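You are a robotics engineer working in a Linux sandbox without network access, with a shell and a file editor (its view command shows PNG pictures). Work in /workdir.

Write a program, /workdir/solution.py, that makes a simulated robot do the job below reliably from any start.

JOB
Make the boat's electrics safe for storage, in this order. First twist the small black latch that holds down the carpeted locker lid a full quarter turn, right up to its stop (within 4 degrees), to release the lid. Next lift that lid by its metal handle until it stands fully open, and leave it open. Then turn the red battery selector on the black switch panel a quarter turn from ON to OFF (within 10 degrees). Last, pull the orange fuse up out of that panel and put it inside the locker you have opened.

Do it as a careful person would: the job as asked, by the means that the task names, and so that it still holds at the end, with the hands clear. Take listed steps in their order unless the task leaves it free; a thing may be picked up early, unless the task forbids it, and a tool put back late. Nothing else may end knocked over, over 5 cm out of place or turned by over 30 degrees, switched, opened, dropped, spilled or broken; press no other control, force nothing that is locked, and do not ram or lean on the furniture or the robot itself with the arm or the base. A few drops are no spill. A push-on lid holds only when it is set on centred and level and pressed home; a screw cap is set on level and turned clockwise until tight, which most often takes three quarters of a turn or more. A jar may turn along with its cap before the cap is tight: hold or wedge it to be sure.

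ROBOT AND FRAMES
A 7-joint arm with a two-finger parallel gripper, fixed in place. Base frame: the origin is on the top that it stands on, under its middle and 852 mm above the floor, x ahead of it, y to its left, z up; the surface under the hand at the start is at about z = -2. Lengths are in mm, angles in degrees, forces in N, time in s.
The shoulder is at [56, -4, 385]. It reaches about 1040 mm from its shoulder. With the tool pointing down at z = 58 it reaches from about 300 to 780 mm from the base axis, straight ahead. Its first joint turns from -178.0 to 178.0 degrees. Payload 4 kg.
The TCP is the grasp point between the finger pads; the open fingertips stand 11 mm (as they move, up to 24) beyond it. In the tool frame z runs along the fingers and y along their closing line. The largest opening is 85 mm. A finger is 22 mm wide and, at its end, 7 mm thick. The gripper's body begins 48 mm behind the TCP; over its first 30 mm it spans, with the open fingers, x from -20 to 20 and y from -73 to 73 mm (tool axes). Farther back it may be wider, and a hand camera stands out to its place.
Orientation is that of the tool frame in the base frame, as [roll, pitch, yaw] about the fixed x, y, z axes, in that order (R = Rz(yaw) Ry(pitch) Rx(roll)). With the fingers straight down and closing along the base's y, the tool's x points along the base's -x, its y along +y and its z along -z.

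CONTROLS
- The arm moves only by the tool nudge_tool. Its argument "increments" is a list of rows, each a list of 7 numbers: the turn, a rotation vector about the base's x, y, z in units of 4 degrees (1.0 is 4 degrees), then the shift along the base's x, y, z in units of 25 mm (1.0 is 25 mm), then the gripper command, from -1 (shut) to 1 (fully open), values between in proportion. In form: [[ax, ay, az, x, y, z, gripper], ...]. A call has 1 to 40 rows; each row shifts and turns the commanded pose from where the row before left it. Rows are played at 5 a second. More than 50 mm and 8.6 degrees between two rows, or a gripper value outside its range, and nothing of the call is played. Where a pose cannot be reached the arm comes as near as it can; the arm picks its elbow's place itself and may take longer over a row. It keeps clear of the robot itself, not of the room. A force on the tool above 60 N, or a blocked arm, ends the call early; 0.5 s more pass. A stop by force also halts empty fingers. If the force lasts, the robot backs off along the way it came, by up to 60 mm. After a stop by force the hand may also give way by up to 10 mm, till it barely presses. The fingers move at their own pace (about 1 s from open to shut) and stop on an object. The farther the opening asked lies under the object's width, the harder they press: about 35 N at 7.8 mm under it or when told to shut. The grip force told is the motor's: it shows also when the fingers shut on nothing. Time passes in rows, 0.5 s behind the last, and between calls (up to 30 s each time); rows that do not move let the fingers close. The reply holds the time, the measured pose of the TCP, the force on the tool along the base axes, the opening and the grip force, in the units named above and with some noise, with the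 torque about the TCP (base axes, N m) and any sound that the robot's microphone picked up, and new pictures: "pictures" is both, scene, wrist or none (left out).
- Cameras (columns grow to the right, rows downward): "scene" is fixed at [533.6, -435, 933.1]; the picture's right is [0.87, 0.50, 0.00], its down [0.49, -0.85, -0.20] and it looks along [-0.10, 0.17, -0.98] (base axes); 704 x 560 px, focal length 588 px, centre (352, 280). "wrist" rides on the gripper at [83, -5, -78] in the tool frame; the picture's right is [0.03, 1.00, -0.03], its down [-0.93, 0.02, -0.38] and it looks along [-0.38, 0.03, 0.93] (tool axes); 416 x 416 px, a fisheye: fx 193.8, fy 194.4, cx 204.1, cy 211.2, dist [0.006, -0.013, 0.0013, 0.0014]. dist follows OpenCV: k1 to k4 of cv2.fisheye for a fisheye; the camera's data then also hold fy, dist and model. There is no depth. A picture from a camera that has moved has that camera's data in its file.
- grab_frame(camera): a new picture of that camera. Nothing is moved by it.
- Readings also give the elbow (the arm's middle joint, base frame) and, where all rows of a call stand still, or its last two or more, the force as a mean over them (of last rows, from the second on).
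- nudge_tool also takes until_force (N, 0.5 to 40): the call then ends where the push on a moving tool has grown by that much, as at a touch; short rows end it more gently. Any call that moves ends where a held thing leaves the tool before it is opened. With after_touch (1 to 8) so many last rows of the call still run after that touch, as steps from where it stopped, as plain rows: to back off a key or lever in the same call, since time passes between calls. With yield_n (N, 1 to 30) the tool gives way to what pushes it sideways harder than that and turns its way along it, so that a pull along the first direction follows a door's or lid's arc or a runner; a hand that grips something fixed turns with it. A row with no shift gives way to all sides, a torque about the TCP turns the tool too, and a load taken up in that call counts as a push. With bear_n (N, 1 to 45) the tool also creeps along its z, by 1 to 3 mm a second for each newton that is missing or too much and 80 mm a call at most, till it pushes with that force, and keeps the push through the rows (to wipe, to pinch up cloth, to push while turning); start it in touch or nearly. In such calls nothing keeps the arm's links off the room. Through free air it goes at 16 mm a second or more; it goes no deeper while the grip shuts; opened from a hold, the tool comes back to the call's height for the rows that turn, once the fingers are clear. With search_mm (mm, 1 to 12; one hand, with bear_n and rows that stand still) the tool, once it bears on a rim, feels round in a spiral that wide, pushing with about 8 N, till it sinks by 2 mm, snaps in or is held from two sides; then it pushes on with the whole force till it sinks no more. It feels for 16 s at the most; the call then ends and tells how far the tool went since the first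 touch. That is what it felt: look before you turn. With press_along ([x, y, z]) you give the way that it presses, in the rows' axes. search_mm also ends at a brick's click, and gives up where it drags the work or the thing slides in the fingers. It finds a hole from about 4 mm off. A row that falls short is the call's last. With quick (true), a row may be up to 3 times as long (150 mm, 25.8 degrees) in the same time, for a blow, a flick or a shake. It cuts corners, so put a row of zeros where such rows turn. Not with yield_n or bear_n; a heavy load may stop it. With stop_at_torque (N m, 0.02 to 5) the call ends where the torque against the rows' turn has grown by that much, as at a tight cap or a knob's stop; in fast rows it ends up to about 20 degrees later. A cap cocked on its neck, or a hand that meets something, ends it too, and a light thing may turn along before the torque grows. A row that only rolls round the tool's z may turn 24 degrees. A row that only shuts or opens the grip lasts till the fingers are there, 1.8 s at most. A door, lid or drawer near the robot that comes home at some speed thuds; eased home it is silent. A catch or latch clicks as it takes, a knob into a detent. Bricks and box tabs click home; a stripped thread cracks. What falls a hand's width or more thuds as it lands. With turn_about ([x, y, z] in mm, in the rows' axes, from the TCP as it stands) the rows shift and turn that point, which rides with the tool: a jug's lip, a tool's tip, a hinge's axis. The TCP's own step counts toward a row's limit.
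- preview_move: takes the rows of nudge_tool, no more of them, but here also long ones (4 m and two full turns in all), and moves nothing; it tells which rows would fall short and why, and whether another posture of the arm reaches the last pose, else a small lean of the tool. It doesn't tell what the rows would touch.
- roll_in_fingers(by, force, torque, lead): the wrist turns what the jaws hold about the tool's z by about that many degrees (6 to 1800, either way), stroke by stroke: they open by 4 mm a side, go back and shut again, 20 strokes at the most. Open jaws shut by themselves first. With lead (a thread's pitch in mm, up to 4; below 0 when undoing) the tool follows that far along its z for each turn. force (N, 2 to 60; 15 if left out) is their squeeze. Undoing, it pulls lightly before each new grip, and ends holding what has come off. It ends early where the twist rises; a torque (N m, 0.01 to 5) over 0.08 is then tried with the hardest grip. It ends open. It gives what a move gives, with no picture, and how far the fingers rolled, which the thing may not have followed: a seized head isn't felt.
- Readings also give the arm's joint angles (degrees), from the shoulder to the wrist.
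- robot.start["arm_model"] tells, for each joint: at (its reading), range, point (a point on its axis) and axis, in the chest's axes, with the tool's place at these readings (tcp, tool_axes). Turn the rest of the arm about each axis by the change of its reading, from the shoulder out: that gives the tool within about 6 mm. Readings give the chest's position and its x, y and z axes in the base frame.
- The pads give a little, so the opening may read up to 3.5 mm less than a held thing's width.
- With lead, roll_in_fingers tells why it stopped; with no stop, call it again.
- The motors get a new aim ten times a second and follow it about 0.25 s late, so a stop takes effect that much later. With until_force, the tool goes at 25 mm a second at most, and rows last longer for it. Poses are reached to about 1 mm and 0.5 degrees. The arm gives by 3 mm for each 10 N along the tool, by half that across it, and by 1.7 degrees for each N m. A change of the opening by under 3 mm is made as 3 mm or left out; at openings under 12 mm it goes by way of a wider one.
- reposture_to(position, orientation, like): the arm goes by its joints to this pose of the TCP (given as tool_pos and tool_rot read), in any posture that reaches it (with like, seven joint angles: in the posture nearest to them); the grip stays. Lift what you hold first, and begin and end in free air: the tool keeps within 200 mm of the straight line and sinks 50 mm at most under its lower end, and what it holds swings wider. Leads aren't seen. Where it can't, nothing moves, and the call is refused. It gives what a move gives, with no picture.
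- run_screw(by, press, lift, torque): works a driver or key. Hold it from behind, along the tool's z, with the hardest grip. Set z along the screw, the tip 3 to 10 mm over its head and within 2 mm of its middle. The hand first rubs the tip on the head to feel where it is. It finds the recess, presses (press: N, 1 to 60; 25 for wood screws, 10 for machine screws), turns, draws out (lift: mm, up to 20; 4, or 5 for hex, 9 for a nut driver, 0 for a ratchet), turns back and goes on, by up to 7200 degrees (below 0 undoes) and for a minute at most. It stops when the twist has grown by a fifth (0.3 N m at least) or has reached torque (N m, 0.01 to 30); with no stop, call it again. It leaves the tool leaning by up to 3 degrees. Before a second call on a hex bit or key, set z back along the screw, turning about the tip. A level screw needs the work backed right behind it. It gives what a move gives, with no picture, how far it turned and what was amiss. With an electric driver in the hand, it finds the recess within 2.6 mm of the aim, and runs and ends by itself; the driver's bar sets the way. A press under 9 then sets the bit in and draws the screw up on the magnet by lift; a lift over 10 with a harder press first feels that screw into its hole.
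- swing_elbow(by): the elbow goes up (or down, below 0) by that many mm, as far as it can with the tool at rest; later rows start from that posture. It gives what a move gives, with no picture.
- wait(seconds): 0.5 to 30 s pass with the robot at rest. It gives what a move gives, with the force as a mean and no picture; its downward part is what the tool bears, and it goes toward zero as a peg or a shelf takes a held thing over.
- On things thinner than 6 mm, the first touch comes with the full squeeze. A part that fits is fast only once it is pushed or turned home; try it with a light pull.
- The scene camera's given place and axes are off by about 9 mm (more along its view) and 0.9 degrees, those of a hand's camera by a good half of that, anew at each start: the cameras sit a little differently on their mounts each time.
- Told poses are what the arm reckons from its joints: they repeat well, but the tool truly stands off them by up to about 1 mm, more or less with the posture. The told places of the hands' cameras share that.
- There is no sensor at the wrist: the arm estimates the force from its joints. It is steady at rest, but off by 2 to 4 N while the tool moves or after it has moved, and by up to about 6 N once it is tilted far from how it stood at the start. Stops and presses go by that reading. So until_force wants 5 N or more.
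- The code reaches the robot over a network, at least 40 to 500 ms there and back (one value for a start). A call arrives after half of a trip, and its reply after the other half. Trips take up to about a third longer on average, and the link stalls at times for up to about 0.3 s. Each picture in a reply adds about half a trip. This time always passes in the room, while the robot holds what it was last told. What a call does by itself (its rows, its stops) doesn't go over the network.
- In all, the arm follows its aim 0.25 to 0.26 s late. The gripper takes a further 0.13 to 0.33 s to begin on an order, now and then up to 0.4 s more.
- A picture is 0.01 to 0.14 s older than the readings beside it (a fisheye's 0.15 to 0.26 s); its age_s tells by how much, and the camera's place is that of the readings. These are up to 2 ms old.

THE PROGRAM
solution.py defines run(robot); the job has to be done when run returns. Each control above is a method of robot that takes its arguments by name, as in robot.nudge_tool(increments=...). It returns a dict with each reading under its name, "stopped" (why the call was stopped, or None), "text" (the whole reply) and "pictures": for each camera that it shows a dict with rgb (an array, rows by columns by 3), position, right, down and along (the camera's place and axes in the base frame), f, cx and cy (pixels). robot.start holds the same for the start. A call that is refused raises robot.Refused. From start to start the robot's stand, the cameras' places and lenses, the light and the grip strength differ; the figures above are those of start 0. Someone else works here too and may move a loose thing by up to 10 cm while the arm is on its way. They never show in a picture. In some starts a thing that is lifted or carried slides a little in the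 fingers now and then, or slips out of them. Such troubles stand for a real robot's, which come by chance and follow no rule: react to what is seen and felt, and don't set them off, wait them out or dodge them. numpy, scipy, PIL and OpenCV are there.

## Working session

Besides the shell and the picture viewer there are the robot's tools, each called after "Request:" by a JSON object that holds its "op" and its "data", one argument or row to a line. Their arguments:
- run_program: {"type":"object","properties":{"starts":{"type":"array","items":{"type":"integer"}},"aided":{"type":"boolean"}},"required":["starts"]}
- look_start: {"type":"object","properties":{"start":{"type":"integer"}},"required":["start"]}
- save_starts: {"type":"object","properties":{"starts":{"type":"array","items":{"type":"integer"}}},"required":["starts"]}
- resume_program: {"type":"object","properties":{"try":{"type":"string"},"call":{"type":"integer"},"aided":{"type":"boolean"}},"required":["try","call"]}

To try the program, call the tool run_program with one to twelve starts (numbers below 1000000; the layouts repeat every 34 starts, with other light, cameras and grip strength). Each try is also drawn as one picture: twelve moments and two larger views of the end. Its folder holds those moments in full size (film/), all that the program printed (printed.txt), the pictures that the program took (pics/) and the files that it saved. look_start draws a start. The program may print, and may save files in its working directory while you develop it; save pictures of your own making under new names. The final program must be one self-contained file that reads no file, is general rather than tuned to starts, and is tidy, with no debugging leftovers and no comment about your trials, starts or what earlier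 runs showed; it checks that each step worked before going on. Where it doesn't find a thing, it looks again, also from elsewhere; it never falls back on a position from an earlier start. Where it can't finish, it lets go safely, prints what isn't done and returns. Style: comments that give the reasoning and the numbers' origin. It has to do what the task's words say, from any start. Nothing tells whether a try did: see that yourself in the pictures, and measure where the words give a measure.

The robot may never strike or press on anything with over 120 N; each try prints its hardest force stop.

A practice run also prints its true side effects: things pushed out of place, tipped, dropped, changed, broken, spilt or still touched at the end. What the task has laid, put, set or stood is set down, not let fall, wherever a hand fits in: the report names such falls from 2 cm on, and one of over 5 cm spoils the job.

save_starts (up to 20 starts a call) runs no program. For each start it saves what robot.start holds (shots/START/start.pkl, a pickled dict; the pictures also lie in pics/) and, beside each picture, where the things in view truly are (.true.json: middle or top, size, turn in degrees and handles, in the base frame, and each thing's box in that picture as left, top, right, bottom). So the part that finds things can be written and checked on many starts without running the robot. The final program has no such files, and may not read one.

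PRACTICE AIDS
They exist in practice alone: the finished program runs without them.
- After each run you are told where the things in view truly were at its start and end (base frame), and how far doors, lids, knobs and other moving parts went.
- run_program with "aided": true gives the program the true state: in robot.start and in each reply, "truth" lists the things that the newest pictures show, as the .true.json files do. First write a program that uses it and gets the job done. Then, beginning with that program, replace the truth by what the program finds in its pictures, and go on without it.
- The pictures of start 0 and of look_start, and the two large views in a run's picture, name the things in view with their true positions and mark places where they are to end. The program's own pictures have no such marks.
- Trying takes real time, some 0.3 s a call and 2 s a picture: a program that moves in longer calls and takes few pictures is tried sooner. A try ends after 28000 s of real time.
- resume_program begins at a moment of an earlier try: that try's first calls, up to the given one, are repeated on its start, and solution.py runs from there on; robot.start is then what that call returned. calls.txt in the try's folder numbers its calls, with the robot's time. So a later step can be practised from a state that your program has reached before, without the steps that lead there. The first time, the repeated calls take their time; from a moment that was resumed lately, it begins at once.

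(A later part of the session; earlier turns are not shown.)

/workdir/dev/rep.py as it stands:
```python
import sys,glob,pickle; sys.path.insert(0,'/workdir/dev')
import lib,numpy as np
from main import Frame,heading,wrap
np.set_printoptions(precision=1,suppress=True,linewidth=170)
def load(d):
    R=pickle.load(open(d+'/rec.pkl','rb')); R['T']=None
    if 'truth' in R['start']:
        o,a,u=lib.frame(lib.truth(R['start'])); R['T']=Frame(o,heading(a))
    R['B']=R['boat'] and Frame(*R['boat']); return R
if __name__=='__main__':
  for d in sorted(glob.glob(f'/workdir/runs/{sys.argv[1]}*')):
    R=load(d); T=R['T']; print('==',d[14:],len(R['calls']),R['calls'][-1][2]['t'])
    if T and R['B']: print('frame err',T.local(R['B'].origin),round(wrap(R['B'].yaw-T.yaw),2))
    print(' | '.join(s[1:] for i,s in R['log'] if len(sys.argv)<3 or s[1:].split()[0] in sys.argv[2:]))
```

View /workdir/runs/041_start842922/film.png

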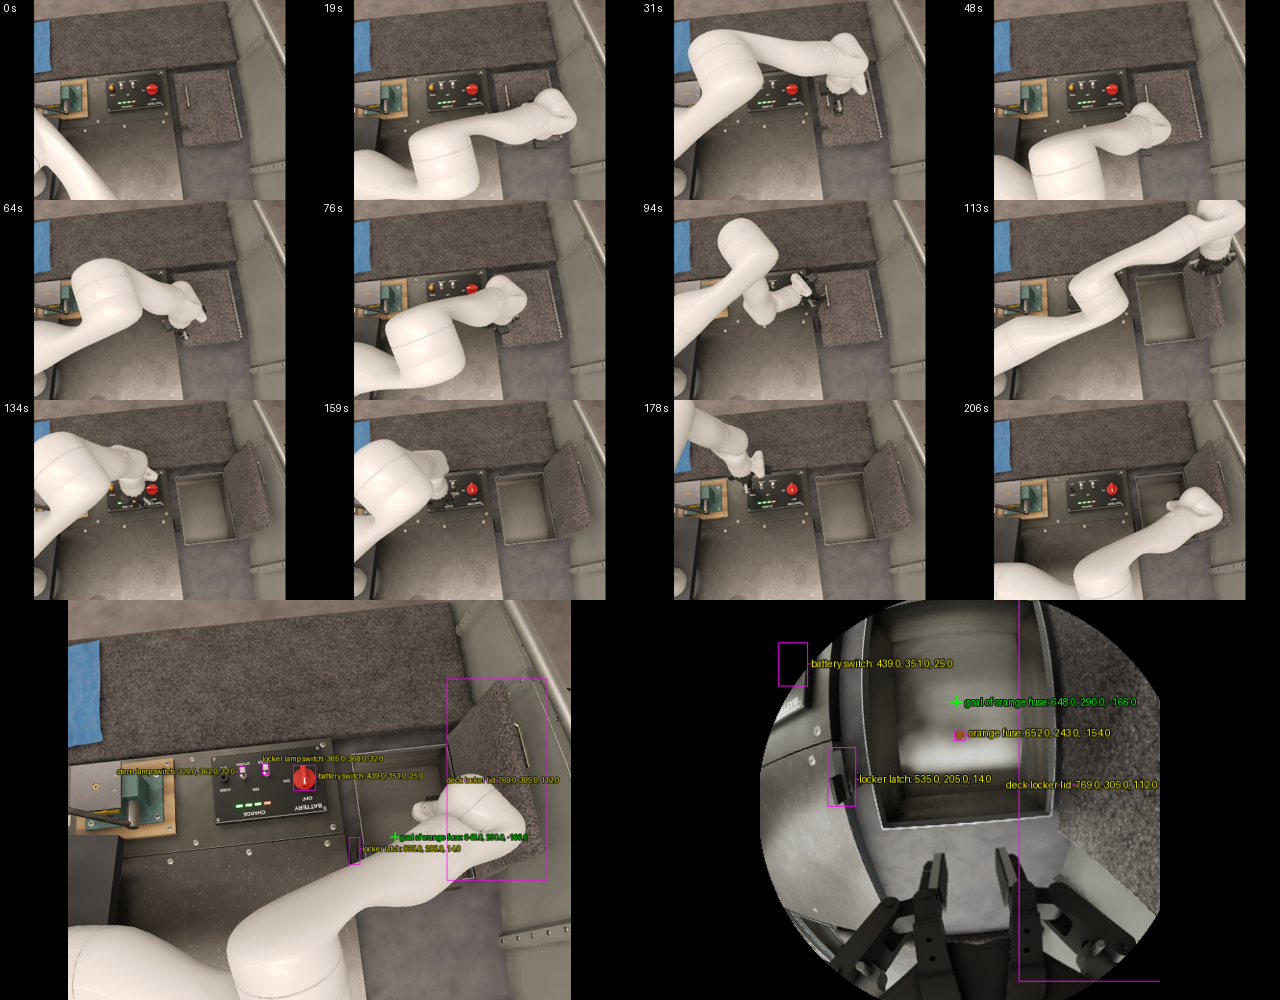

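Request:
{"op": "run_program", "data": {
  "starts": [637312,436721,465698,880079,602525,521751,437245,765230,900349,901605,190440,322566]
}}

```text
start 637312: the program ran to its end; ended at 206 s after 117 calls; force stops 0; side effects: none; picture: runs/042_start637312/film.png
truly, at the start (base frame, mm): locker latch middle [508.0, -253.0, 11.0], turned to 0.0 degrees (shut 0.0, open 90.0); deck locker lid middle [646.0, -260.0, -6.0], turned to -0.0 degrees (shut 0.0, open 100.0); battery switch middle [542.0, -70.0, 22.0], turned to 90.0 degrees (shut 0.0, open 90.0); orange fuse middle [433.0, 42.0, 26.0], turned 142.0 degrees
truly, at the end (base frame, mm): locker latch middle [507.0, -241.0, 11.0], turned to 90.0 degrees (shut 0.0, open 90.0); deck locker lid middle [742.0, -336.0, 110.0], turned to 100.0 degrees (shut 0.0, open 100.0); battery switch middle [542.0, -70.0, 22.0], turned to -0.0 degrees (shut 0.0, open 90.0); orange fuse middle [619.0, -296.0, -156.0], turned -128.0 degrees; lidded deck locker top [647.0, -261.0, -168.0], turned 142.0 degrees; locker lamp switch middle [502.0, -6.0, 30.0], turned to -0.0 degrees (shut 0.0, open 36.0); stern lamp switch middle [466.0, 22.0, 30.0], turned to -0.0 degrees (shut 0.0, open 36.0)
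truly, parts that move: locker latch turns from 0 (shut) to 90 (open) degrees: 0 at the start, 0 to 90 on the way, 90 at the end; deck locker lid turns from 0 (shut) to 100 (open) degrees: -0 at the start, -0 to 100 on the way, 100 at the end; battery switch turns from 0 (shut) to 90 (open) degrees: 90 at the start, 0 to 90 on the way, -0 at the end; rivet setter lever turns from 0 (shut) to 45 (open) degrees: -0 at the start, -0 to -0 on the way, -0 at the end; locker lamp switch turns from 0 (shut) to 36 (open) degrees: -0 at the start, -0 to -0 on the way, -0 at the end; stern lamp switch turns from 0 (shut) to 36 (open) degrees: -0 at the start, -0 to -0 on the way, -0 at the end
Done: latch released, lid open, battery off, fuse in the locker.

start 436721: the program ran to its end; ended at 245 s after 145 calls; force stops 0; side effects: none; picture: runs/042_start436721/film.png
truly, at the start (base frame, mm): locker latch middle [508.0, -252.0, 14.0], turned to 0.0 degrees (shut 0.0, open 90.0); deck locker lid middle [646.0, -258.0, -4.0], turned to -0.0 degrees (shut 0.0, open 100.0); battery switch middle [543.0, -69.0, 25.0], turned to 90.0 degrees (shut 0.0, open 90.0); orange fuse middle [433.0, 44.0, 29.0], turned 142.0 degrees; rivet setter lever middle [203.0, 119.0, 170.0], turned to -0.0 degrees (shut 0.0, open 45.0); stern lamp switch middle [467.0, 24.0, 32.0], turned to -0.0 degrees (shut 0.0, open 36.0); locker lamp switch middle [502.0, -4.0, 32.0], turned to -0.0 degrees (shut 0.0, open 36.0); mandrel tray middle [252.0, 182.0, 27.0], turned 126.0 degrees
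truly, at the end (base frame, mm): locker latch middle [507.0, -240.0, 14.0], turned to 90.0 degrees (shut 0.0, open 90.0); deck locker lid middle [742.0, -335.0, 113.0], turned to 100.0 degrees (shut 0.0, open 100.0); battery switch middle [543.0, -69.0, 25.0], turned to -0.0 degrees (shut 0.0, open 90.0); orange fuse middle [623.0, -289.0, -157.0], turned -38.0 degrees; lidded deck locker top [647.0, -260.0, -165.0], turned 142.0 degrees; locker lamp switch middle [502.0, -4.0, 32.0], turned to -0.0 degrees (shut 0.0, open 36.0); stern lamp switch middle [467.0, 24.0, 32.0], turned to -0.0 degrees (shut 0.0, open 36.0)
truly, parts that move: locker latch turns from 0 (shut) to 90 (open) degrees: 0 at the start, 0 to 90 on the way, 90 at the end; deck locker lid turns from 0 (shut) to 100 (open) degrees: -0 at the start, -0 to 100 on the way, 100 at the end; battery switch turns from 0 (shut) to 90 (open) degrees: 90 at the start, -0 to 90 on the way, -0 at the end; rivet setter lever turns from 0 (shut) to 45 (open) degrees: -0 at the start, -0 to -0 on the way, -0 at the end; stern lamp switch turns from 0 (shut) to 36 (open) degrees: -0 at the start, -0 to -0 on the way, -0 at the end; locker lamp switch turns from 0 (shut) to 36 (open) degrees: -0 at the start, -0 to -0 on the way, -0 at the end; port upper drawer slides from 0 (shut) to 200 (open) mm: 0 at the start, 0 to 0 on the way, 0 at the end
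Done: latch released, lid open, battery off, fuse in the locker.

start 465698: the program ran to its end; ended at 191 s after 118 calls; force stops 0; side effects: none; picture: runs/042_start465698/film.png
truly, at the start (base frame, mm): locker latch middle [458.0, -364.0, 7.0], turned to 0.0 degrees (shut 0.0, open 90.0); deck locker lid middle [593.0, -393.0, -11.0], turned to -0.0 degrees (shut 0.0, open 100.0); battery switch middle [524.0, -189.0, 18.0], turned to 90.0 degrees (shut 0.0, open 90.0); orange fuse middle [435.0, -59.0, 22.0], turned 132.0 degrees; stern lamp switch middle [465.0, -85.0, 25.0], turned to -0.0 degrees (shut 0.0, open 36.0); locker lamp switch middle [495.0, -118.0, 25.0], turned to -0.0 degrees (shut 0.0, open 36.0); rivet setter lever middle [221.0, 54.0, 163.0], turned to -0.0 degrees (shut 0.0, open 45.0); spent mandrel middle [294.0, 118.0, 17.0], turned 108.0 degrees; mandrel tray middle [279.0, 112.0, 20.0], turned 111.0 degrees
truly, at the end (base frame, mm): locker latch middle [459.0, -351.0, 7.0], turned to 90.0 degrees (shut 0.0, open 90.0); deck locker lid middle [675.0, -485.0, 106.0], turned to 100.0 degrees (shut 0.0, open 100.0); battery switch middle [524.0, -189.0, 18.0], turned to -0.0 degrees (shut 0.0, open 90.0); orange fuse middle [484.0, -444.0, -164.0], turned -46.0 degrees; lidded deck locker top [594.0, -395.0, -172.0], turned 132.0 degrees; locker lamp switch middle [495.0, -118.0, 25.0], turned to -0.0 degrees (shut 0.0, open 36.0); stern lamp switch middle [465.0, -85.0, 25.0], turned to -0.0 degrees (shut 0.0, open 36.0)
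truly, parts that move: locker latch turns from 0 (shut) to 90 (open) degrees: 0 at the start, 0 to 90 on the way, 90 at the end; deck locker lid turns from 0 (shut) to 100 (open) degrees: -0 at the start, -0 to 100 on the way, 100 at the end; battery switch turns from 0 (shut) to 90 (open) degrees: 90 at the start, -0 to 90 on the way, -0 at the end; stern lamp switch turns from 0 (shut) to 36 (open) degrees: -0 at the start, -0 to -0 on the way, -0 at the end; locker lamp switch turns from 0 (shut) to 36 (open) degrees: -0 at the start, -0 to -0 on the way, -0 at the end; rivet setter lever turns from 0 (shut) to 45 (open) degrees: -0 at the start, -0 to -0 on the way, -0 at the end
The fuse slipped and fell into the locker; it is left where it lies.
Done: latch released, lid open, battery off, fuse in the locker.

start 880079: the program ran to its end; ended at 192 s after 117 calls; force stops 0; side effects: none; picture: runs/042_start880079/film.png
truly, at the start (base frame, mm): locker latch middle [553.0, 179.0, 9.0], turned to 0.0 degrees (shut 0.0, open 90.0); deck locker lid middle [660.0, 266.0, -9.0], turned to -0.0 degrees (shut 0.0, open 100.0); battery switch middle [458.0, 340.0, 20.0], turned to 90.0 degrees (shut 0.0, open 90.0); orange fuse middle [301.0, 351.0, 24.0], turned -177.0 degrees; stern lamp switch middle [339.0, 359.0, 27.0], turned to -0.0 degrees (shut 0.0, open 36.0); locker lamp switch middle [384.0, 361.0, 27.0], turned to -0.0 degrees (shut 0.0, open 36.0); rivet setter lever middle [79.0, 255.0, 165.0], turned to -0.0 degrees (shut 0.0, open 45.0)
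truly, at the end (base frame, mm): locker latch middle [544.0, 188.0, 9.0], turned to 90.0 degrees (shut 0.0, open 90.0); deck locker lid middle [783.0, 272.0, 108.0], turned to 100.0 degrees (shut 0.0, open 100.0); battery switch middle [458.0, 340.0, 20.0], turned to -0.0 degrees (shut 0.0, open 90.0); orange fuse middle [664.0, 220.0, -158.0], turned -88.0 degrees; lidded deck locker top [662.0, 265.0, -170.0], turned -177.0 degrees; locker lamp switch middle [384.0, 361.0, 27.0], turned to -0.0 degrees (shut 0.0, open 36.0); stern lamp switch middle [339.0, 359.0, 27.0], turned to -0.0 degrees (shut 0.0, open 36.0)
truly, parts that move: locker latch turns from 0 (shut) to 90 (open) degrees: 0 at the start, 0 to 90 on the way, 90 at the end; deck locker lid turns from 0 (shut) to 100 (open) degrees: -0 at the start, -0 to 100 on the way, 100 at the end; battery switch turns from 0 (shut) to 90 (open) degrees: 90 at the start, -0 to 90 on the way, -0 at the end; stern lamp switch turns from 0 (shut) to 36 (open) degrees: -0 at the start, -0 to -0 on the way, -0 at the end; locker lamp switch turns from 0 (shut) to 36 (open) degrees: -0 at the start, -0 to -0 on the way, -0 at the end; rivet setter lever turns from 0 (shut) to 45 (open) degrees: -0 at the start, -0 to -0 on the way, -0 at the end; port upper drawer slides from 0 (shut) to 200 (open) mm: 0 at the start, 0 to 0 on the way, 0 at the end
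Done: latch released, lid open, battery off, fuse in the locker.

start 602525: the program ran to its end; ended at 201 s after 117 calls; force stops 0; side effects: none; picture: runs/042_start602525/film.png
truly, at the start (base frame, mm): locker latch middle [562.0, 161.0, 12.0], turned to 0.0 degrees (shut 0.0, open 90.0); deck locker lid middle [671.0, 244.0, -6.0], turned to -0.0 degrees (shut 0.0, open 100.0); battery switch middle [471.0, 324.0, 23.0], turned to 90.0 degrees (shut 0.0, open 90.0); orange fuse middle [314.0, 339.0, 27.0], turned -178.0 degrees; rivet setter lever middle [90.0, 249.0, 168.0], turned to -0.0 degrees (shut 0.0, open 45.0); mandrel tray middle [86.0, 313.0, 25.0], turned -178.0 degrees; stern lamp switch middle [353.0, 346.0, 30.0], turned to -0.0 degrees (shut 0.0, open 36.0)
truly, at the end (base frame, mm): locker latch middle [553.0, 170.0, 12.0], turned to 90.0 degrees (shut 0.0, open 90.0); deck locker lid middle [795.0, 248.0, 111.0], turned to 100.0 degrees (shut 0.0, open 100.0); battery switch middle [471.0, 324.0, 23.0], turned to -0.0 degrees (shut 0.0, open 90.0); orange fuse middle [673.0, 199.0, -155.0], turned -88.0 degrees; lidded deck locker top [673.0, 244.0, -167.0], turned -178.0 degrees; locker lamp switch middle [398.0, 347.0, 30.0], turned to -0.0 degrees (shut 0.0, open 36.0); stern lamp switch middle [353.0, 346.0, 30.0], turned to -0.0 degrees (shut 0.0, open 36.0)
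truly, parts that move: locker latch turns from 0 (shut) to 90 (open) degrees: 0 at the start, 0 to 90 on the way, 90 at the end; deck locker lid turns from 0 (shut) to 100 (open) degrees: -0 at the start, -0 to 100 on the way, 100 at the end; battery switch turns from 0 (shut) to 90 (open) degrees: 90 at the start, -0 to 90 on the way, -0 at the end; rivet setter lever turns from 0 (shut) to 45 (open) degrees: -0 at the start, -0 to -0 on the way, -0 at the end; stern lamp switch turns from 0 (shut) to 36 (open) degrees: -0 at the start, -0 to -0 on the way, -0 at the end; locker lamp switch turns from 0 (shut) to 36 (open) degrees: -0 at the start, -0 to -0 on the way, -0 at the end
Done: latch released, lid open, battery off, fuse in the locker.

start 521751: the program ran to its end; ended at 228 s after 117 calls; force stops 0; side effects: none; picture: runs/042_start521751/film.png
truly, at the start (base frame, mm): locker latch middle [440.0, -294.0, 7.0], turned to 0.0 degrees (shut 0.0, open 90.0); deck locker lid middle [574.0, -322.0, -11.0], turned to -0.0 degrees (shut 0.0, open 100.0); battery switch middle [503.0, -118.0, 18.0], turned to 90.0 degrees (shut 0.0, open 90.0); orange fuse middle [412.0, 10.0, 22.0], turned 133.0 degrees; locker lamp switch middle [473.0, -48.0, 25.0], turned to -0.0 degrees (shut 0.0, open 36.0); stern lamp switch middle [442.0, -15.0, 25.0], turned to -0.0 degrees (shut 0.0, open 36.0)
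truly, at the end (base frame, mm): locker latch middle [440.0, -281.0, 7.0], turned to 90.0 degrees (shut 0.0, open 90.0); deck locker lid middle [658.0, -413.0, 106.0], turned to 100.0 degrees (shut 0.0, open 100.0); battery switch middle [503.0, -118.0, 18.0], turned to -0.0 degrees (shut 0.0, open 90.0); orange fuse middle [540.0, -355.0, -160.0], turned -138.0 degrees; lidded deck locker top [575.0, -323.0, -172.0], turned 133.0 degrees; locker lamp switch middle [473.0, -48.0, 25.0], turned to -0.0 degrees (shut 0.0, open 36.0); stern lamp switch middle [442.0, -15.0, 25.0], turned to -0.0 degrees (shut 0.0, open 36.0)
truly, parts that move: locker latch turns from 0 (shut) to 90 (open) degrees: 0 at the start, 0 to 90 on the way, 90 at the end; deck locker lid turns from 0 (shut) to 100 (open) degrees: -0 at the start, -0 to 100 on the way, 100 at the end; battery switch turns from 0 (shut) to 90 (open) degrees: 90 at the start, -0 to 90 on the way, -0 at the end; locker lamp switch turns from 0 (shut) to 36 (open) degrees: -0 at the start, -0 to -0 on the way, -0 at the end; stern lamp switch turns from 0 (shut) to 36 (open) degrees: -0 at the start, -0 to -0 on the way, -0 at the end; rivet setter lever turns from 0 (shut) to 45 (open) degrees: -0 at the start, -0 to -0 on the way, -0 at the end
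Done: latch released, lid open, battery off, fuse in the locker.

start 437245: the program ran to its end; ended at 207 s after 117 calls; force stops 0; side effects: none; picture: runs/042_start437245/film.png
truly, at the start (base frame, mm): locker latch middle [491.0, -270.0, 12.0], turned to 0.0 degrees (shut 0.0, open 90.0); deck locker lid middle [628.0, -279.0, -5.0], turned to -0.0 degrees (shut 0.0, open 100.0); battery switch middle [529.0, -87.0, 24.0], turned to 90.0 degrees (shut 0.0, open 90.0); orange fuse middle [421.0, 28.0, 28.0], turned 141.0 degrees
truly, at the end (base frame, mm): locker latch middle [490.0, -257.0, 12.0], turned to 90.0 degrees (shut 0.0, open 90.0); deck locker lid middle [723.0, -357.0, 111.0], turned to 100.0 degrees (shut 0.0, open 100.0); battery switch middle [529.0, -87.0, 24.0], turned to -0.0 degrees (shut 0.0, open 90.0); orange fuse middle [598.0, -315.0, -155.0], turned -129.0 degrees; lidded deck locker top [629.0, -280.0, -167.0], turned 141.0 degrees; locker lamp switch middle [490.0, -22.0, 31.0], turned to -0.0 degrees (shut 0.0, open 36.0); stern lamp switch middle [455.0, 7.0, 31.0], turned to -0.0 degrees (shut 0.0, open 36.0)
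truly, parts that move: locker latch turns from 0 (shut) to 90 (open) degrees: 0 at the start, 0 to 90 on the way, 90 at the end; deck locker lid turns from 0 (shut) to 100 (open) degrees: -0 at the start, -0 to 100 on the way, 100 at the end; battery switch turns from 0 (shut) to 90 (open) degrees: 90 at the start, -0 to 90 on the way, -0 at the end; locker lamp switch turns from 0 (shut) to 36 (open) degrees: -0 at the start, -0 to -0 on the way, -0 at the end; stern lamp switch turns from 0 (shut) to 36 (open) degrees: -0 at the start, -0 to -0 on the way, -0 at the end; rivet setter lever turns from 0 (shut) to 45 (open) degrees: -0 at the start, -0 to -0 on the way, -0 at the end
Done: latch released, lid open, battery off, fuse in the locker.

start 765230: the program ran to its end; ended at 191 s after 117 calls; force stops 0; side effects: none; picture: runs/042_start765230/film.png
truly, at the start (base frame, mm): locker latch middle [355.0, 468.0, 14.0], turned to 0.0 degrees (shut 0.0, open 90.0); deck locker lid middle [390.0, 601.0, -3.0], turned to -0.0 degrees (shut 0.0, open 100.0); battery switch middle [183.0, 540.0, 26.0], turned to 90.0 degrees (shut 0.0, open 90.0); orange fuse middle [50.0, 456.0, 30.0], turned -140.0 degrees; rivet setter lever middle [-71.0, 246.0, 171.0], turned to -0.0 degrees (shut 0.0, open 45.0); locker lamp switch middle [112.0, 513.0, 33.0], turned to -0.0 degrees (shut 0.0, open 36.0); stern lamp switch middle [77.0, 485.0, 33.0], turned to -0.0 degrees (shut 0.0, open 36.0)
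truly, at the end (base frame, mm): locker latch middle [343.0, 469.0, 14.0], turned to 90.0 degrees (shut 0.0, open 90.0); deck locker lid middle [485.0, 680.0, 113.0], turned to 100.0 degrees (shut 0.0, open 100.0); battery switch middle [183.0, 540.0, 26.0], turned to -0.0 degrees (shut 0.0, open 90.0); orange fuse middle [420.0, 566.0, -153.0], turned -50.0 degrees; lidded deck locker top [392.0, 602.0, -165.0], turned -140.0 degrees; locker lamp switch middle [112.0, 513.0, 33.0], turned to -0.0 degrees (shut 0.0, open 36.0); stern lamp switch middle [77.0, 485.0, 33.0], turned to -0.0 degrees (shut 0.0, open 36.0)
truly, parts that move: locker latch turns from 0 (shut) to 90 (open) degrees: 0 at the start, 0 to 90 on the way, 90 at the end; deck locker lid turns from 0 (shut) to 100 (open) degrees: -0 at the start, -0 to 100 on the way, 100 at the end; battery switch turns from 0 (shut) to 90 (open) degrees: 90 at the start, -0 to 90 on the way, -0 at the end; rivet setter lever turns from 0 (shut) to 45 (open) degrees: -0 at the start, -0 to -0 on the way, -0 at the end; locker lamp switch turns from 0 (shut) to 36 (open) degrees: -0 at the start, -0 to -0 on the way, -0 at the end; stern lamp switch turns from 0 (shut) to 36 (open) degrees: -0 at the start, -0 to -0 on the way, -0 at the end
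Done: latch released, lid open, battery off, fuse in the locker.

start 900349: the program ran to its end; ended at 243 s after 148 calls; force stops 0; side effects: none; picture: runs/042_start900349/film.png
truly, at the start (base frame, mm): locker latch middle [312.0, 457.0, 11.0], turned to 0.0 degrees (shut 0.0, open 90.0); deck locker lid middle [339.0, 592.0, -7.0], turned to -0.0 degrees (shut 0.0, open 100.0); battery switch middle [136.0, 518.0, 22.0], turned to 90.0 degrees (shut 0.0, open 90.0); orange fuse middle [8.0, 426.0, 26.0], turned -137.0 degrees; stern lamp switch middle [33.0, 457.0, 29.0], turned to -0.0 degrees (shut 0.0, open 36.0); locker lamp switch middle [66.0, 488.0, 29.0], turned to -0.0 degrees (shut 0.0, open 36.0); rivet setter lever middle [-100.0, 210.0, 167.0], turned to -0.0 degrees (shut 0.0, open 45.0); mandrel tray middle [-146.0, 256.0, 24.0], turned -137.0 degrees
truly, at the end (base frame, mm): locker latch middle [299.0, 457.0, 11.0], turned to 90.0 degrees (shut 0.0, open 90.0); deck locker lid middle [429.0, 676.0, 110.0], turned to 100.0 degrees (shut 0.0, open 100.0); battery switch middle [136.0, 518.0, 22.0], turned to -0.0 degrees (shut 0.0, open 90.0); orange fuse middle [359.0, 570.0, -160.0], turned 43.0 degrees; lidded deck locker top [340.0, 592.0, -168.0], turned -137.0 degrees; locker lamp switch middle [66.0, 488.0, 29.0], turned to -0.0 degrees (shut 0.0, open 36.0); stern lamp switch middle [33.0, 457.0, 29.0], turned to -0.0 degrees (shut 0.0, open 36.0)
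truly, parts that move: locker latch turns from 0 (shut) to 90 (open) degrees: 0 at the start, 0 to 90 on the way, 90 at the end; deck locker lid turns from 0 (shut) to 100 (open) degrees: -0 at the start, -0 to 100 on the way, 100 at the end; battery switch turns from 0 (shut) to 90 (open) degrees: 90 at the start, -0 to 90 on the way, -0 at the end; stern lamp switch turns from 0 (shut) to 36 (open) degrees: -0 at the start, -0 to -0 on the way, -0 at the end; locker lamp switch turns from 0 (shut) to 36 (open) degrees: -0 at the start, -0 to -0 on the way, -0 at the end; rivet setter lever turns from 0 (shut) to 45 (open) degrees: -0 at the start, -0 to -0 on the way, -0 at the end
Done: latch released, lid open, battery off, fuse in the locker.

start 901605: the program ran to its end; ended at 232 s after 118 calls; force stops 0; side effects: none; picture: runs/042_start901605/film.png
truly, at the start (base frame, mm): locker latch middle [294.0, 504.0, 8.0], turned to 0.0 degrees (shut 0.0, open 90.0); deck locker lid middle [313.0, 640.0, -10.0], turned to -0.0 degrees (shut 0.0, open 100.0); battery switch middle [115.0, 554.0, 19.0], turned to 90.0 degrees (shut 0.0, open 90.0); orange fuse middle [-7.0, 455.0, 23.0], turned -133.0 degrees; rivet setter lever middle [-101.0, 232.0, 164.0], turned to -0.0 degrees (shut 0.0, open 45.0); stern lamp switch middle [16.0, 487.0, 26.0], turned to -0.0 degrees (shut 0.0, open 36.0); locker lamp switch middle [47.0, 519.0, 26.0], turned to -0.0 degrees (shut 0.0, open 36.0)
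truly, at the end (base frame, mm): locker latch middle [282.0, 504.0, 8.0], turned to 90.0 degrees (shut 0.0, open 90.0); deck locker lid middle [397.0, 730.0, 107.0], turned to 100.0 degrees (shut 0.0, open 100.0); battery switch middle [115.0, 554.0, 19.0], turned to -0.0 degrees (shut 0.0, open 90.0); orange fuse middle [345.0, 611.0, -159.0], turned -43.0 degrees; lidded deck locker top [314.0, 641.0, -171.0], turned -133.0 degrees; locker lamp switch middle [47.0, 519.0, 26.0], turned to -0.0 degrees (shut 0.0, open 36.0); stern lamp switch middle [16.0, 487.0, 26.0], turned to -0.0 degrees (shut 0.0, open 36.0)
truly, parts that move: locker latch turns from 0 (shut) to 90 (open) degrees: 0 at the start, 0 to 90 on the way, 90 at the end; deck locker lid turns from 0 (shut) to 100 (open) degrees: -0 at the start, -0 to 100 on the way, 100 at the end; battery switch turns from 0 (shut) to 90 (open) degrees: 90 at the start, -0 to 90 on the way, -0 at the end; rivet setter lever turns from 0 (shut) to 45 (open) degrees: -0 at the start, -0 to -0 on the way, -0 at the end; stern lamp switch turns from 0 (shut) to 36 (open) degrees: -0 at the start, -0 to -0 on the way, -0 at the end; locker lamp switch turns from 0 (shut) to 36 (open) degrees: -0 at the start, -0 to -0 on the way, -0 at the end
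Done: latch released, lid open, battery off, fuse in the locker.

start 190440: the program ran to its end; ended at 270 s after 164 calls; force stops 0; side effects: none; picture: runs/042_start190440/film.png
truly, at the start (base frame, mm): locker latch middle [464.0, -247.0, 11.0], turned to 0.0 degrees (shut 0.0, open 90.0); deck locker lid middle [601.0, -259.0, -7.0], turned to -0.0 degrees (shut 0.0, open 100.0); battery switch middle [505.0, -65.0, 22.0], turned to 90.0 degrees (shut 0.0, open 90.0); orange fuse middle [399.0, 51.0, 26.0], turned 139.0 degrees; locker lamp switch middle [467.0, 1.0, 29.0], turned to -0.0 degrees (shut 0.0, open 36.0); stern lamp switch middle [433.0, 30.0, 29.0], turned to -0.0 degrees (shut 0.0, open 36.0); rivet setter lever middle [173.0, 135.0, 167.0], turned to -0.0 degrees (shut 0.0, open 45.0)
truly, at the end (base frame, mm): locker latch middle [463.0, -235.0, 11.0], turned to 90.0 degrees (shut 0.0, open 90.0); deck locker lid middle [694.0, -339.0, 110.0], turned to 100.0 degrees (shut 0.0, open 100.0); battery switch middle [505.0, -65.0, 22.0], turned to -0.0 degrees (shut 0.0, open 90.0); orange fuse middle [516.0, -300.0, -160.0], turned 46.0 degrees; lidded deck locker top [602.0, -260.0, -168.0], turned 139.0 degrees; locker lamp switch middle [467.0, 1.0, 29.0], turned to -0.0 degrees (shut 0.0, open 36.0); stern lamp switch middle [433.0, 30.0, 29.0], turned to -0.0 degrees (shut 0.0, open 36.0)
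truly, parts that move: locker latch turns from 0 (shut) to 90 (open) degrees: 0 at the start, 0 to 90 on the way, 90 at the end; deck locker lid turns from 0 (shut) to 100 (open) degrees: -0 at the start, -0 to 100 on the way, 100 at the end; battery switch turns from 0 (shut) to 90 (open) degrees: 90 at the start, -0 to 90 on the way, -0 at the end; locker lamp switch turns from 0 (shut) to 36 (open) degrees: -0 at the start, -0 to -0 on the way, -0 at the end; stern lamp switch turns from 0 (shut) to 36 (open) degrees: -0 at the start, -0 to -0 on the way, -0 at the end; rivet setter lever turns from 0 (shut) to 45 (open) degrees: -0 at the start, -0 to -0 on the way, -0 at the end; port upper drawer slides from 0 (shut) to 200 (open) mm: 39.5 at the start, 39.5 to 39.5 on the way, 39.5 at the end
The fuse slipped and fell into the locker; it is left where it lies.
Done: latch released, lid open, battery off, fuse in the locker.

start 322566: the program ran to its end; ended at 218 s after 117 calls; force stops 0; side effects: none; picture: runs/042_start322566/film.png
truly, at the start (base frame, mm): locker latch middle [305.0, 496.0, 11.0], turned to 0.0 degrees (shut 0.0, open 90.0); deck locker lid middle [320.0, 633.0, -7.0], turned to -0.0 degrees (shut 0.0, open 100.0); battery switch middle [124.0, 542.0, 22.0], turned to 90.0 degrees (shut 0.0, open 90.0); orange fuse middle [5.0, 440.0, 26.0], turned -132.0 degrees; stern lamp switch middle [27.0, 472.0, 29.0], turned to -0.0 degrees (shut 0.0, open 36.0); rivet setter lever middle [-84.0, 215.0, 167.0], turned to -0.0 degrees (shut 0.0, open 45.0); locker lamp switch middle [57.0, 506.0, 29.0], turned to -0.0 degrees (shut 0.0, open 36.0); mandrel tray middle [-134.0, 257.0, 24.0], turned -132.0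 degrees
truly, at the end (base frame, mm): locker latch middle [293.0, 496.0, 11.0], turned to 90.0 degrees (shut 0.0, open 90.0); deck locker lid middle [403.0, 724.0, 110.0], turned to 100.0 degrees (shut 0.0, open 100.0); battery switch middle [124.0, 542.0, 22.0], turned to -0.0 degrees (shut 0.0, open 90.0); orange fuse middle [353.0, 603.0, -156.0], turned -42.0 degrees; lidded deck locker top [321.0, 634.0, -168.0], turned -132.0 degrees; locker lamp switch middle [57.0, 506.0, 29.0], turned to -0.0 degrees (shut 0.0, open 36.0); stern lamp switch middle [27.0, 472.0, 29.0], turned to -0.0 degrees (shut 0.0, open 36.0)
truly, parts that move: locker latch turns from 0 (shut) to 90 (open) degrees: 0 at the start, 0 to 90 on the way, 90 at the end; deck locker lid turns from 0 (shut) to 100 (open) degrees: -0 at the start, -0 to 100 on the way, 100 at the end; battery switch turns from 0 (shut) to 90 (open) degrees: 90 at the start, -0 to 90 on the way, -0 at the end; stern lamp switch turns from 0 (shut) to 36 (open) degrees: -0 at the start, -0 to -0 on the way, -0 at the end; rivet setter lever turns from 0 (shut) to 45 (open) degrees: -0 at the start, -0 to -0 on the way, -0 at the end; locker lamp switch turns from 0 (shut) to 36 (open) degrees: -0 at the start, -0 to -0 on the way, -0 at the end
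Done: latch released, lid open, battery off, fuse in the locker.
```

```bash
cd /workdir && cat dev/fusepics.py && for s in 465698 190440; do echo == $s; ls runs/042_start$s runs/042_start$s/pics | head -60; sed -n '95,$p' runs/042_start$s/calls.txt | cut -c1-220; done
```

```text
import sys,glob
from PIL import Image
runs=sys.argv[1:]
im=Image.new('RGB',(300*5,300*len(runs)))
for r,run in enumerate(runs):
    f=sorted(glob.glob(f'/workdir/runs/{run}/pics/*_wrist.png'))
    f=f[::-1][::2][:5][::-1]; print(run,[x.split('/')[-1][:3] for x in f])
    for i,k in enumerate(f): im.paste(Image.open(k).resize((300,300)),(300*i,300*r))
im.save('/workdir/dev/a.png')
== 465698
runs/042_start465698:
calls.txt
film
film.png
pics
printed.txt
solution.py

runs/042_start465698/pics:
000_scene.json
000_scene.png
000_wrist.json
000_wrist.png
004_wrist.json
004_wrist.png
007_wrist.json
007_wrist.png
011_wrist.json
011_wrist.png
015_wrist.json
015_wrist.png
020_wrist.json
020_wrist.png
032_wrist.json
032_wrist.png
036_wrist.json
036_wrist.png
058_wrist.json
058_wrist.png
061_wrist.json
061_wrist.png
082_wrist.json
082_wrist.png
086_wrist.json
086_wrist.png
107_wrist.json
107_wrist.png
110_wrist.json
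110_wrist.png
113_wrist.json
113_wrist.png
134_wrist.json
134_wrist.png
138_wrist.json
138_wrist.png
141_wrist.json
141_wrist.png
144_wrist.json
144_wrist.png
95 161.2 s nudge_tool
96 162.1 s nudge_tool
97 164.6 s nudge_tool
98 166.4 s nudge_tool
99 168.8 s nudge_tool
100 169.6 s nudge_tool
101 170.4 s nudge_tool
102 173.6 s nudge_tool
103 174.4 s nudge_tool
104 177.8 s nudge_tool
105 178.6 s nudge_tool
106 180.0 s nudge_tool
107 181.2 s nudge_tool
108 182.0 s nudge_tool
109 182.8 s nudge_tool
110 184.0 s nudge_tool
111 184.8 s nudge_tool
112 185.6 s nudge_tool
113 187.1 s nudge_tool
114 187.9 s nudge_tool
115 188.7 s nudge_tool
116 189.7 s nudge_tool
117 190.5 s nudge_tool
118 191.3 s nudge_tool
== 190440
runs/042_start190440:
calls.txt
film
film.png
pics
printed.txt
solution.py

runs/042_start190440/pics:
000_scene.json
000_scene.png
000_wrist.json
000_wrist.png
004_wrist.json
004_wrist.png
007_wrist.json
007_wrist.png
011_wrist.json
011_wrist.png
015_wrist.json
015_wrist.png
020_wrist.json
020_wrist.png
032_wrist.json
032_wrist.png
036_wrist.json
036_wrist.png
058_wrist.json
058_wrist.png
061_wrist.json
061_wrist.png
082_wrist.json
082_wrist.png
085_wrist.json
085_wrist.png
107_wrist.json
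107_wrist.png
110_wrist.json
110_wrist.png
113_wrist.json
113_wrist.png
139_wrist.json
139_wrist.png
142_wrist.json
142_wrist.png
160_wrist.json
160_wrist.png
163_wrist.json
163_wrist.png
166_wrist.json
166_wrist.png
170_wrist.json
170_wrist.png
187_wrist.json
187_wrist.png
190_wrist.json
190_wrist.png
193_wrist.json
193_wrist.png
196_wrist.json
95 162.1 s nudge_tool
96 162.9 s nudge_tool
97 165.7 s nudge_tool
98 167.3 s nudge_tool
99 169.7 s nudge_tool
100 170.5 s nudge_tool
101 171.3 s nudge_tool
102 174.5 s nudge_tool
103 175.3 s nudge_tool
104 179.4 s nudge_tool
105 180.2 s nudge_tool
106 182.3 s nudge_tool
107 184.0 s nudge_tool
108 185.3 s nudge_tool
109 186.1 s nudge_tool
110 188.3 s nudge_tool
111 189.5 s nudge_tool
112 190.3 s nudge_tool
113 191.1 s nudge_tool
114 192.3 s nudge_tool
115 193.1 s nudge_tool
116 194.1 s nudge_tool
117 195.9 s nudge_tool
118 199.1 s nudge_tool
119 199.8 s nudge_tool
120 201.1 s nudge_tool
121 209.4 s nudge_tool
122 212.0 s nudge_tool
123 213.8 s nudge_tool
124 216.2 s nudge_tool
125 217.7 s nudge_tool
126 218.9 s nudge_tool
127 219.7 s nudge_tool
128 220.9 s nudge_tool
129 224.1 s nudge_tool
130 224.9 s nudge_tool
131 225.7 s nudge_tool
132 226.9 s nudge_tool
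133 227.7 s nudge_tool
134 228.5 s nudge_tool
135 229.8 s nudge_tool
136 230.6 s nudge_tool
137 231.4 s nudge_tool
138 232.5 s nudge_tool
139 233.3 s nudge_tool
140 234.1 s nudge_tool
141 236.0 s nudge_tool
142 237.2 s nudge_tool
143 237.9 s nudge_tool
144 238.8 s nudge_tool
145 247.2 s nudge_tool
146 249.9 s nudge_tool
147 251.5 s nudge_tool
148 253.9 s nudge_tool
149 255.7 s nudge_tool
150 256.5 s nudge_tool
151 257.3 s nudge_tool
152 258.3 s nudge_tool
153 259.7 s nudge_tool
154 260.4 s nudge_tool
155 261.2 s nudge_tool
156 262.3 s nudge_tool
157 263.1 s nudge_tool
158 263.9 s nudge_tool
159 265.4 s nudge_tool
160 266.1 s nudge_tool
161 266.9 s nudge_tool
162 268.0 s nudge_tool
163 268.8 s nudge_tool
164 269.6 s nudge_tool
```

```bash
cd /workdir && python dev/fusepics.py runs/042_start465698 runs/042_start190440 runs/042_start900349 runs/042_start436721
```

```text
runs/042_start465698 []
runs/042_start190440 []
runs/042_start900349 []
runs/042_start436721 []
```

```bash
cd /workdir && python dev/fusepics.py 042_start465698 042_start190440 042_start900349 042_start436721; cat runs/042_start190440/printed.txt; cat dev/wrap.py; cat dev/mkdrop.py
```

```text
042_start465698 ['082', '107', '113', '138', '144']
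042_start190440 ['142', '163', '170', '190', '196']
042_start900349 ['113', '135', '142', '172', '179']
042_start436721 ['108', '114', '138', '145', '176']
The fuse slipped and fell into the locker; it is left where it lies.
Done: latch released, lid open, battery off, fuse in the locker.


# ---- dev wrapper
import pickle as _pk, builtins as _b, traceback as _tb
_LOG=[]; _CALLS=[]; _JOB=[]
def print(*a):
    s=' '.join(map(str,a)); _LOG.append((len(_CALLS),s))
    if not s.startswith('#'): _b.print(s)
class _Rec:
    def __init__(s,r): s.r=r; s.start=r.start; s.Refused=r.Refused
    def __getattr__(s,n):
        def f(**k):
            rep=getattr(s.r,n)(**k); _CALLS.append((n,k,dict(rep))); return rep
        return f
_run=run; _init=Job.__init__
def _i(s,r): _init(s,r); _JOB.append(s)
Job.__init__=_i
def run(robot):
    try: _run(_Rec(robot))
    except Exception: _b.print(_tb.format_exc()[-700:])
    j=_JOB[0]
    _pk.dump(dict(start=dict(robot.start),calls=_CALLS,log=_LOG,boat=j.boat and (j.boat.origin,j.boat.yaw),mount=j.mount,bar=j.bar),open('rec.pkl','wb'))
import sys; sys.path.insert(0,'/workdir/dev')
from rep import *
R=load('/workdir/runs/'+sys.argv[1]); i=[i for i,s in R['log'] if s.startswith('#sel')][-1]; print('resume at',i)
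src=open('/workdir/dev/main.py').read()+f'''
def run(robot):
    j=Job(robot); j.boat=B=Frame(np.array({R['boat'][0].tolist()}),{R['boat'][1]}); j.mount=np.array({R['mount'].tolist()}); j.locker=LOCKER_NEAR; arm=j.arm; arm.opening=25
    rng=np.random.default_rng({sys.argv[2]}); near=FUSE_NEAR
    def tr():
        for c in _CALLS[::-1]:
            for t in c[2]['truth']:
                if t['name']=='orange fuse': return B.local(np.array(t['centre'])).round().astype(int).tolist(),t['tilt']
    W=np.array([(105,465,62),(105,465,73),(-12,445,73),(-12,190,50)],float)
    for n in range({sys.argv[3]}):
        failed=[]; c0=len(_CALLS)
        while True:
            c,al=j.find_fuse(near); g=plan_grasp(B,c,al,failed); t=tr()
            if g is None: print(n,'nograsp',t,c.round(),round(al)); return
            ok=j.pick_fuse(g); print(n,t,c.round().astype(int),round(wrap(g.yaw-al)),round(g.axes[2,0],2),ok,arm.width,len(_CALLS)-c0)
            near=B.local(arm.position)
            if ok: break
            failed.append(g.yaw)
            if len(failed)>3: return
        k=rng.choice(3,p={sys.argv[4]}); f=rng.uniform(0,1 if k<2 else .95); p=W[k]+(W[k+1]-W[k])*f; d=(W[k+1]-W[k])/np.linalg.norm(W[k+1]-W[k])*[1,1,0]
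        yaw=[-90,-90+90*f,0][k]
        if arm.travel(B.at(*(p-d*50)),B.yaw+yaw):
            arm.follow([(B.at(*(p+d*(12*m-50))),arm.axes,0 if m<2 else 30) for m in range(1,9)])
        near=B.local(arm.position)
    j.stow_fuse()
'''+open('/workdir/dev/wrap.py').read()
open('/workdir/solution.py','w').write(src)
```

View /workdir/dev/a.png

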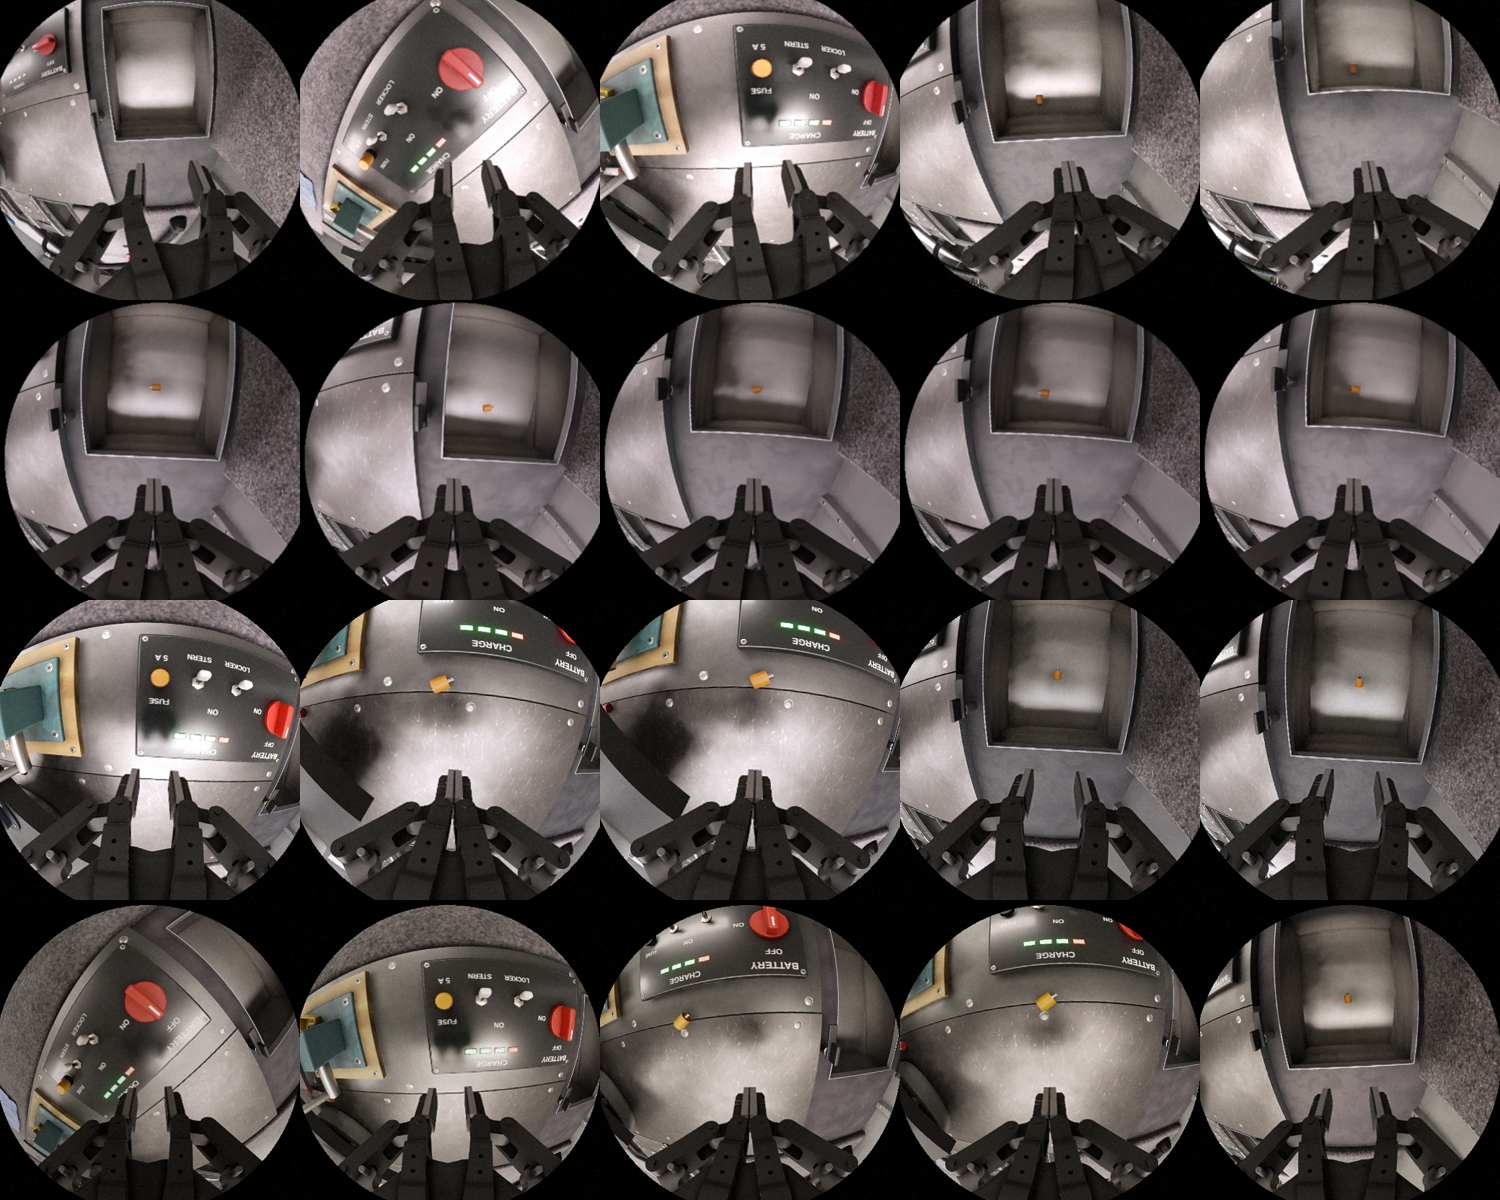

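```bash
cd /workdir && cat dev/main.py dev/wrap.py > solution.py && cat dev/rep.py && grep -n "print('#" dev/main.py | cut -c1-170
```

```text
import sys,glob,pickle; sys.path.insert(0,'/workdir/dev')
import lib,numpy as np
from main import Frame,heading,wrap
np.set_printoptions(precision=1,suppress=True,linewidth=170)
def load(d):
    R=pickle.load(open(d+'/rec.pkl','rb')); R['T']=None
    if 'truth' in R['start']:
        o,a,u=lib.frame(lib.truth(R['start'])); R['T']=Frame(o,heading(a))
    R['B']=R['boat'] and Frame(*R['boat']); return R
if __name__=='__main__':
  for d in sorted(glob.glob(f'/workdir/runs/{sys.argv[1]}*')):
    R=load(d); T=R['T']; print('==',d[14:],len(R['calls']),R['calls'][-1][2]['t'])
    if T and R['B']: print('frame err',T.local(R['B'].origin),round(wrap(R['B'].yaw-T.yaw),2))
    print(' | '.join(s[1:] for i,s in R['log'] if len(sys.argv)<3 or s[1:].split()[0] in sys.argv[2:]))
309:    print('#cal', guess[:6].round(1), agreeing.sum(), len(agreeing))
684:            print('#lid', round(lid_seen, 2), round(handle_seen, 2), boat.local(handle.origin).round(1))
713:        print('#latch', round(seen, 2), self.boat.local(latch.origin).round(1), round(latch.yaw - self.boat.yaw, 1))
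729:                print('#sel', round(seen, 2), pivot.round(1), round(knob.yaw - self.boat.yaw, 1))
759:                print('#tw', round(angle), round(reached, 1), arm.width, arm.reply['wrist_torque'][2], round(np.linalg.norm(arm.reply['contact_force'])), round(arm.re
811:        print('#hook', keys[-1][:2].round(1))
834:            print('#seat', force, round(lid, 1))
847:            print('#locker', round(seen, 2), self.boat.local(locker.origin).round(1))
883:        print('#fuse', height, [p.round(1) for p in found])
984:            print('#put', grasp.place.round(1), round(grasp.yaw), put, near.round())
```

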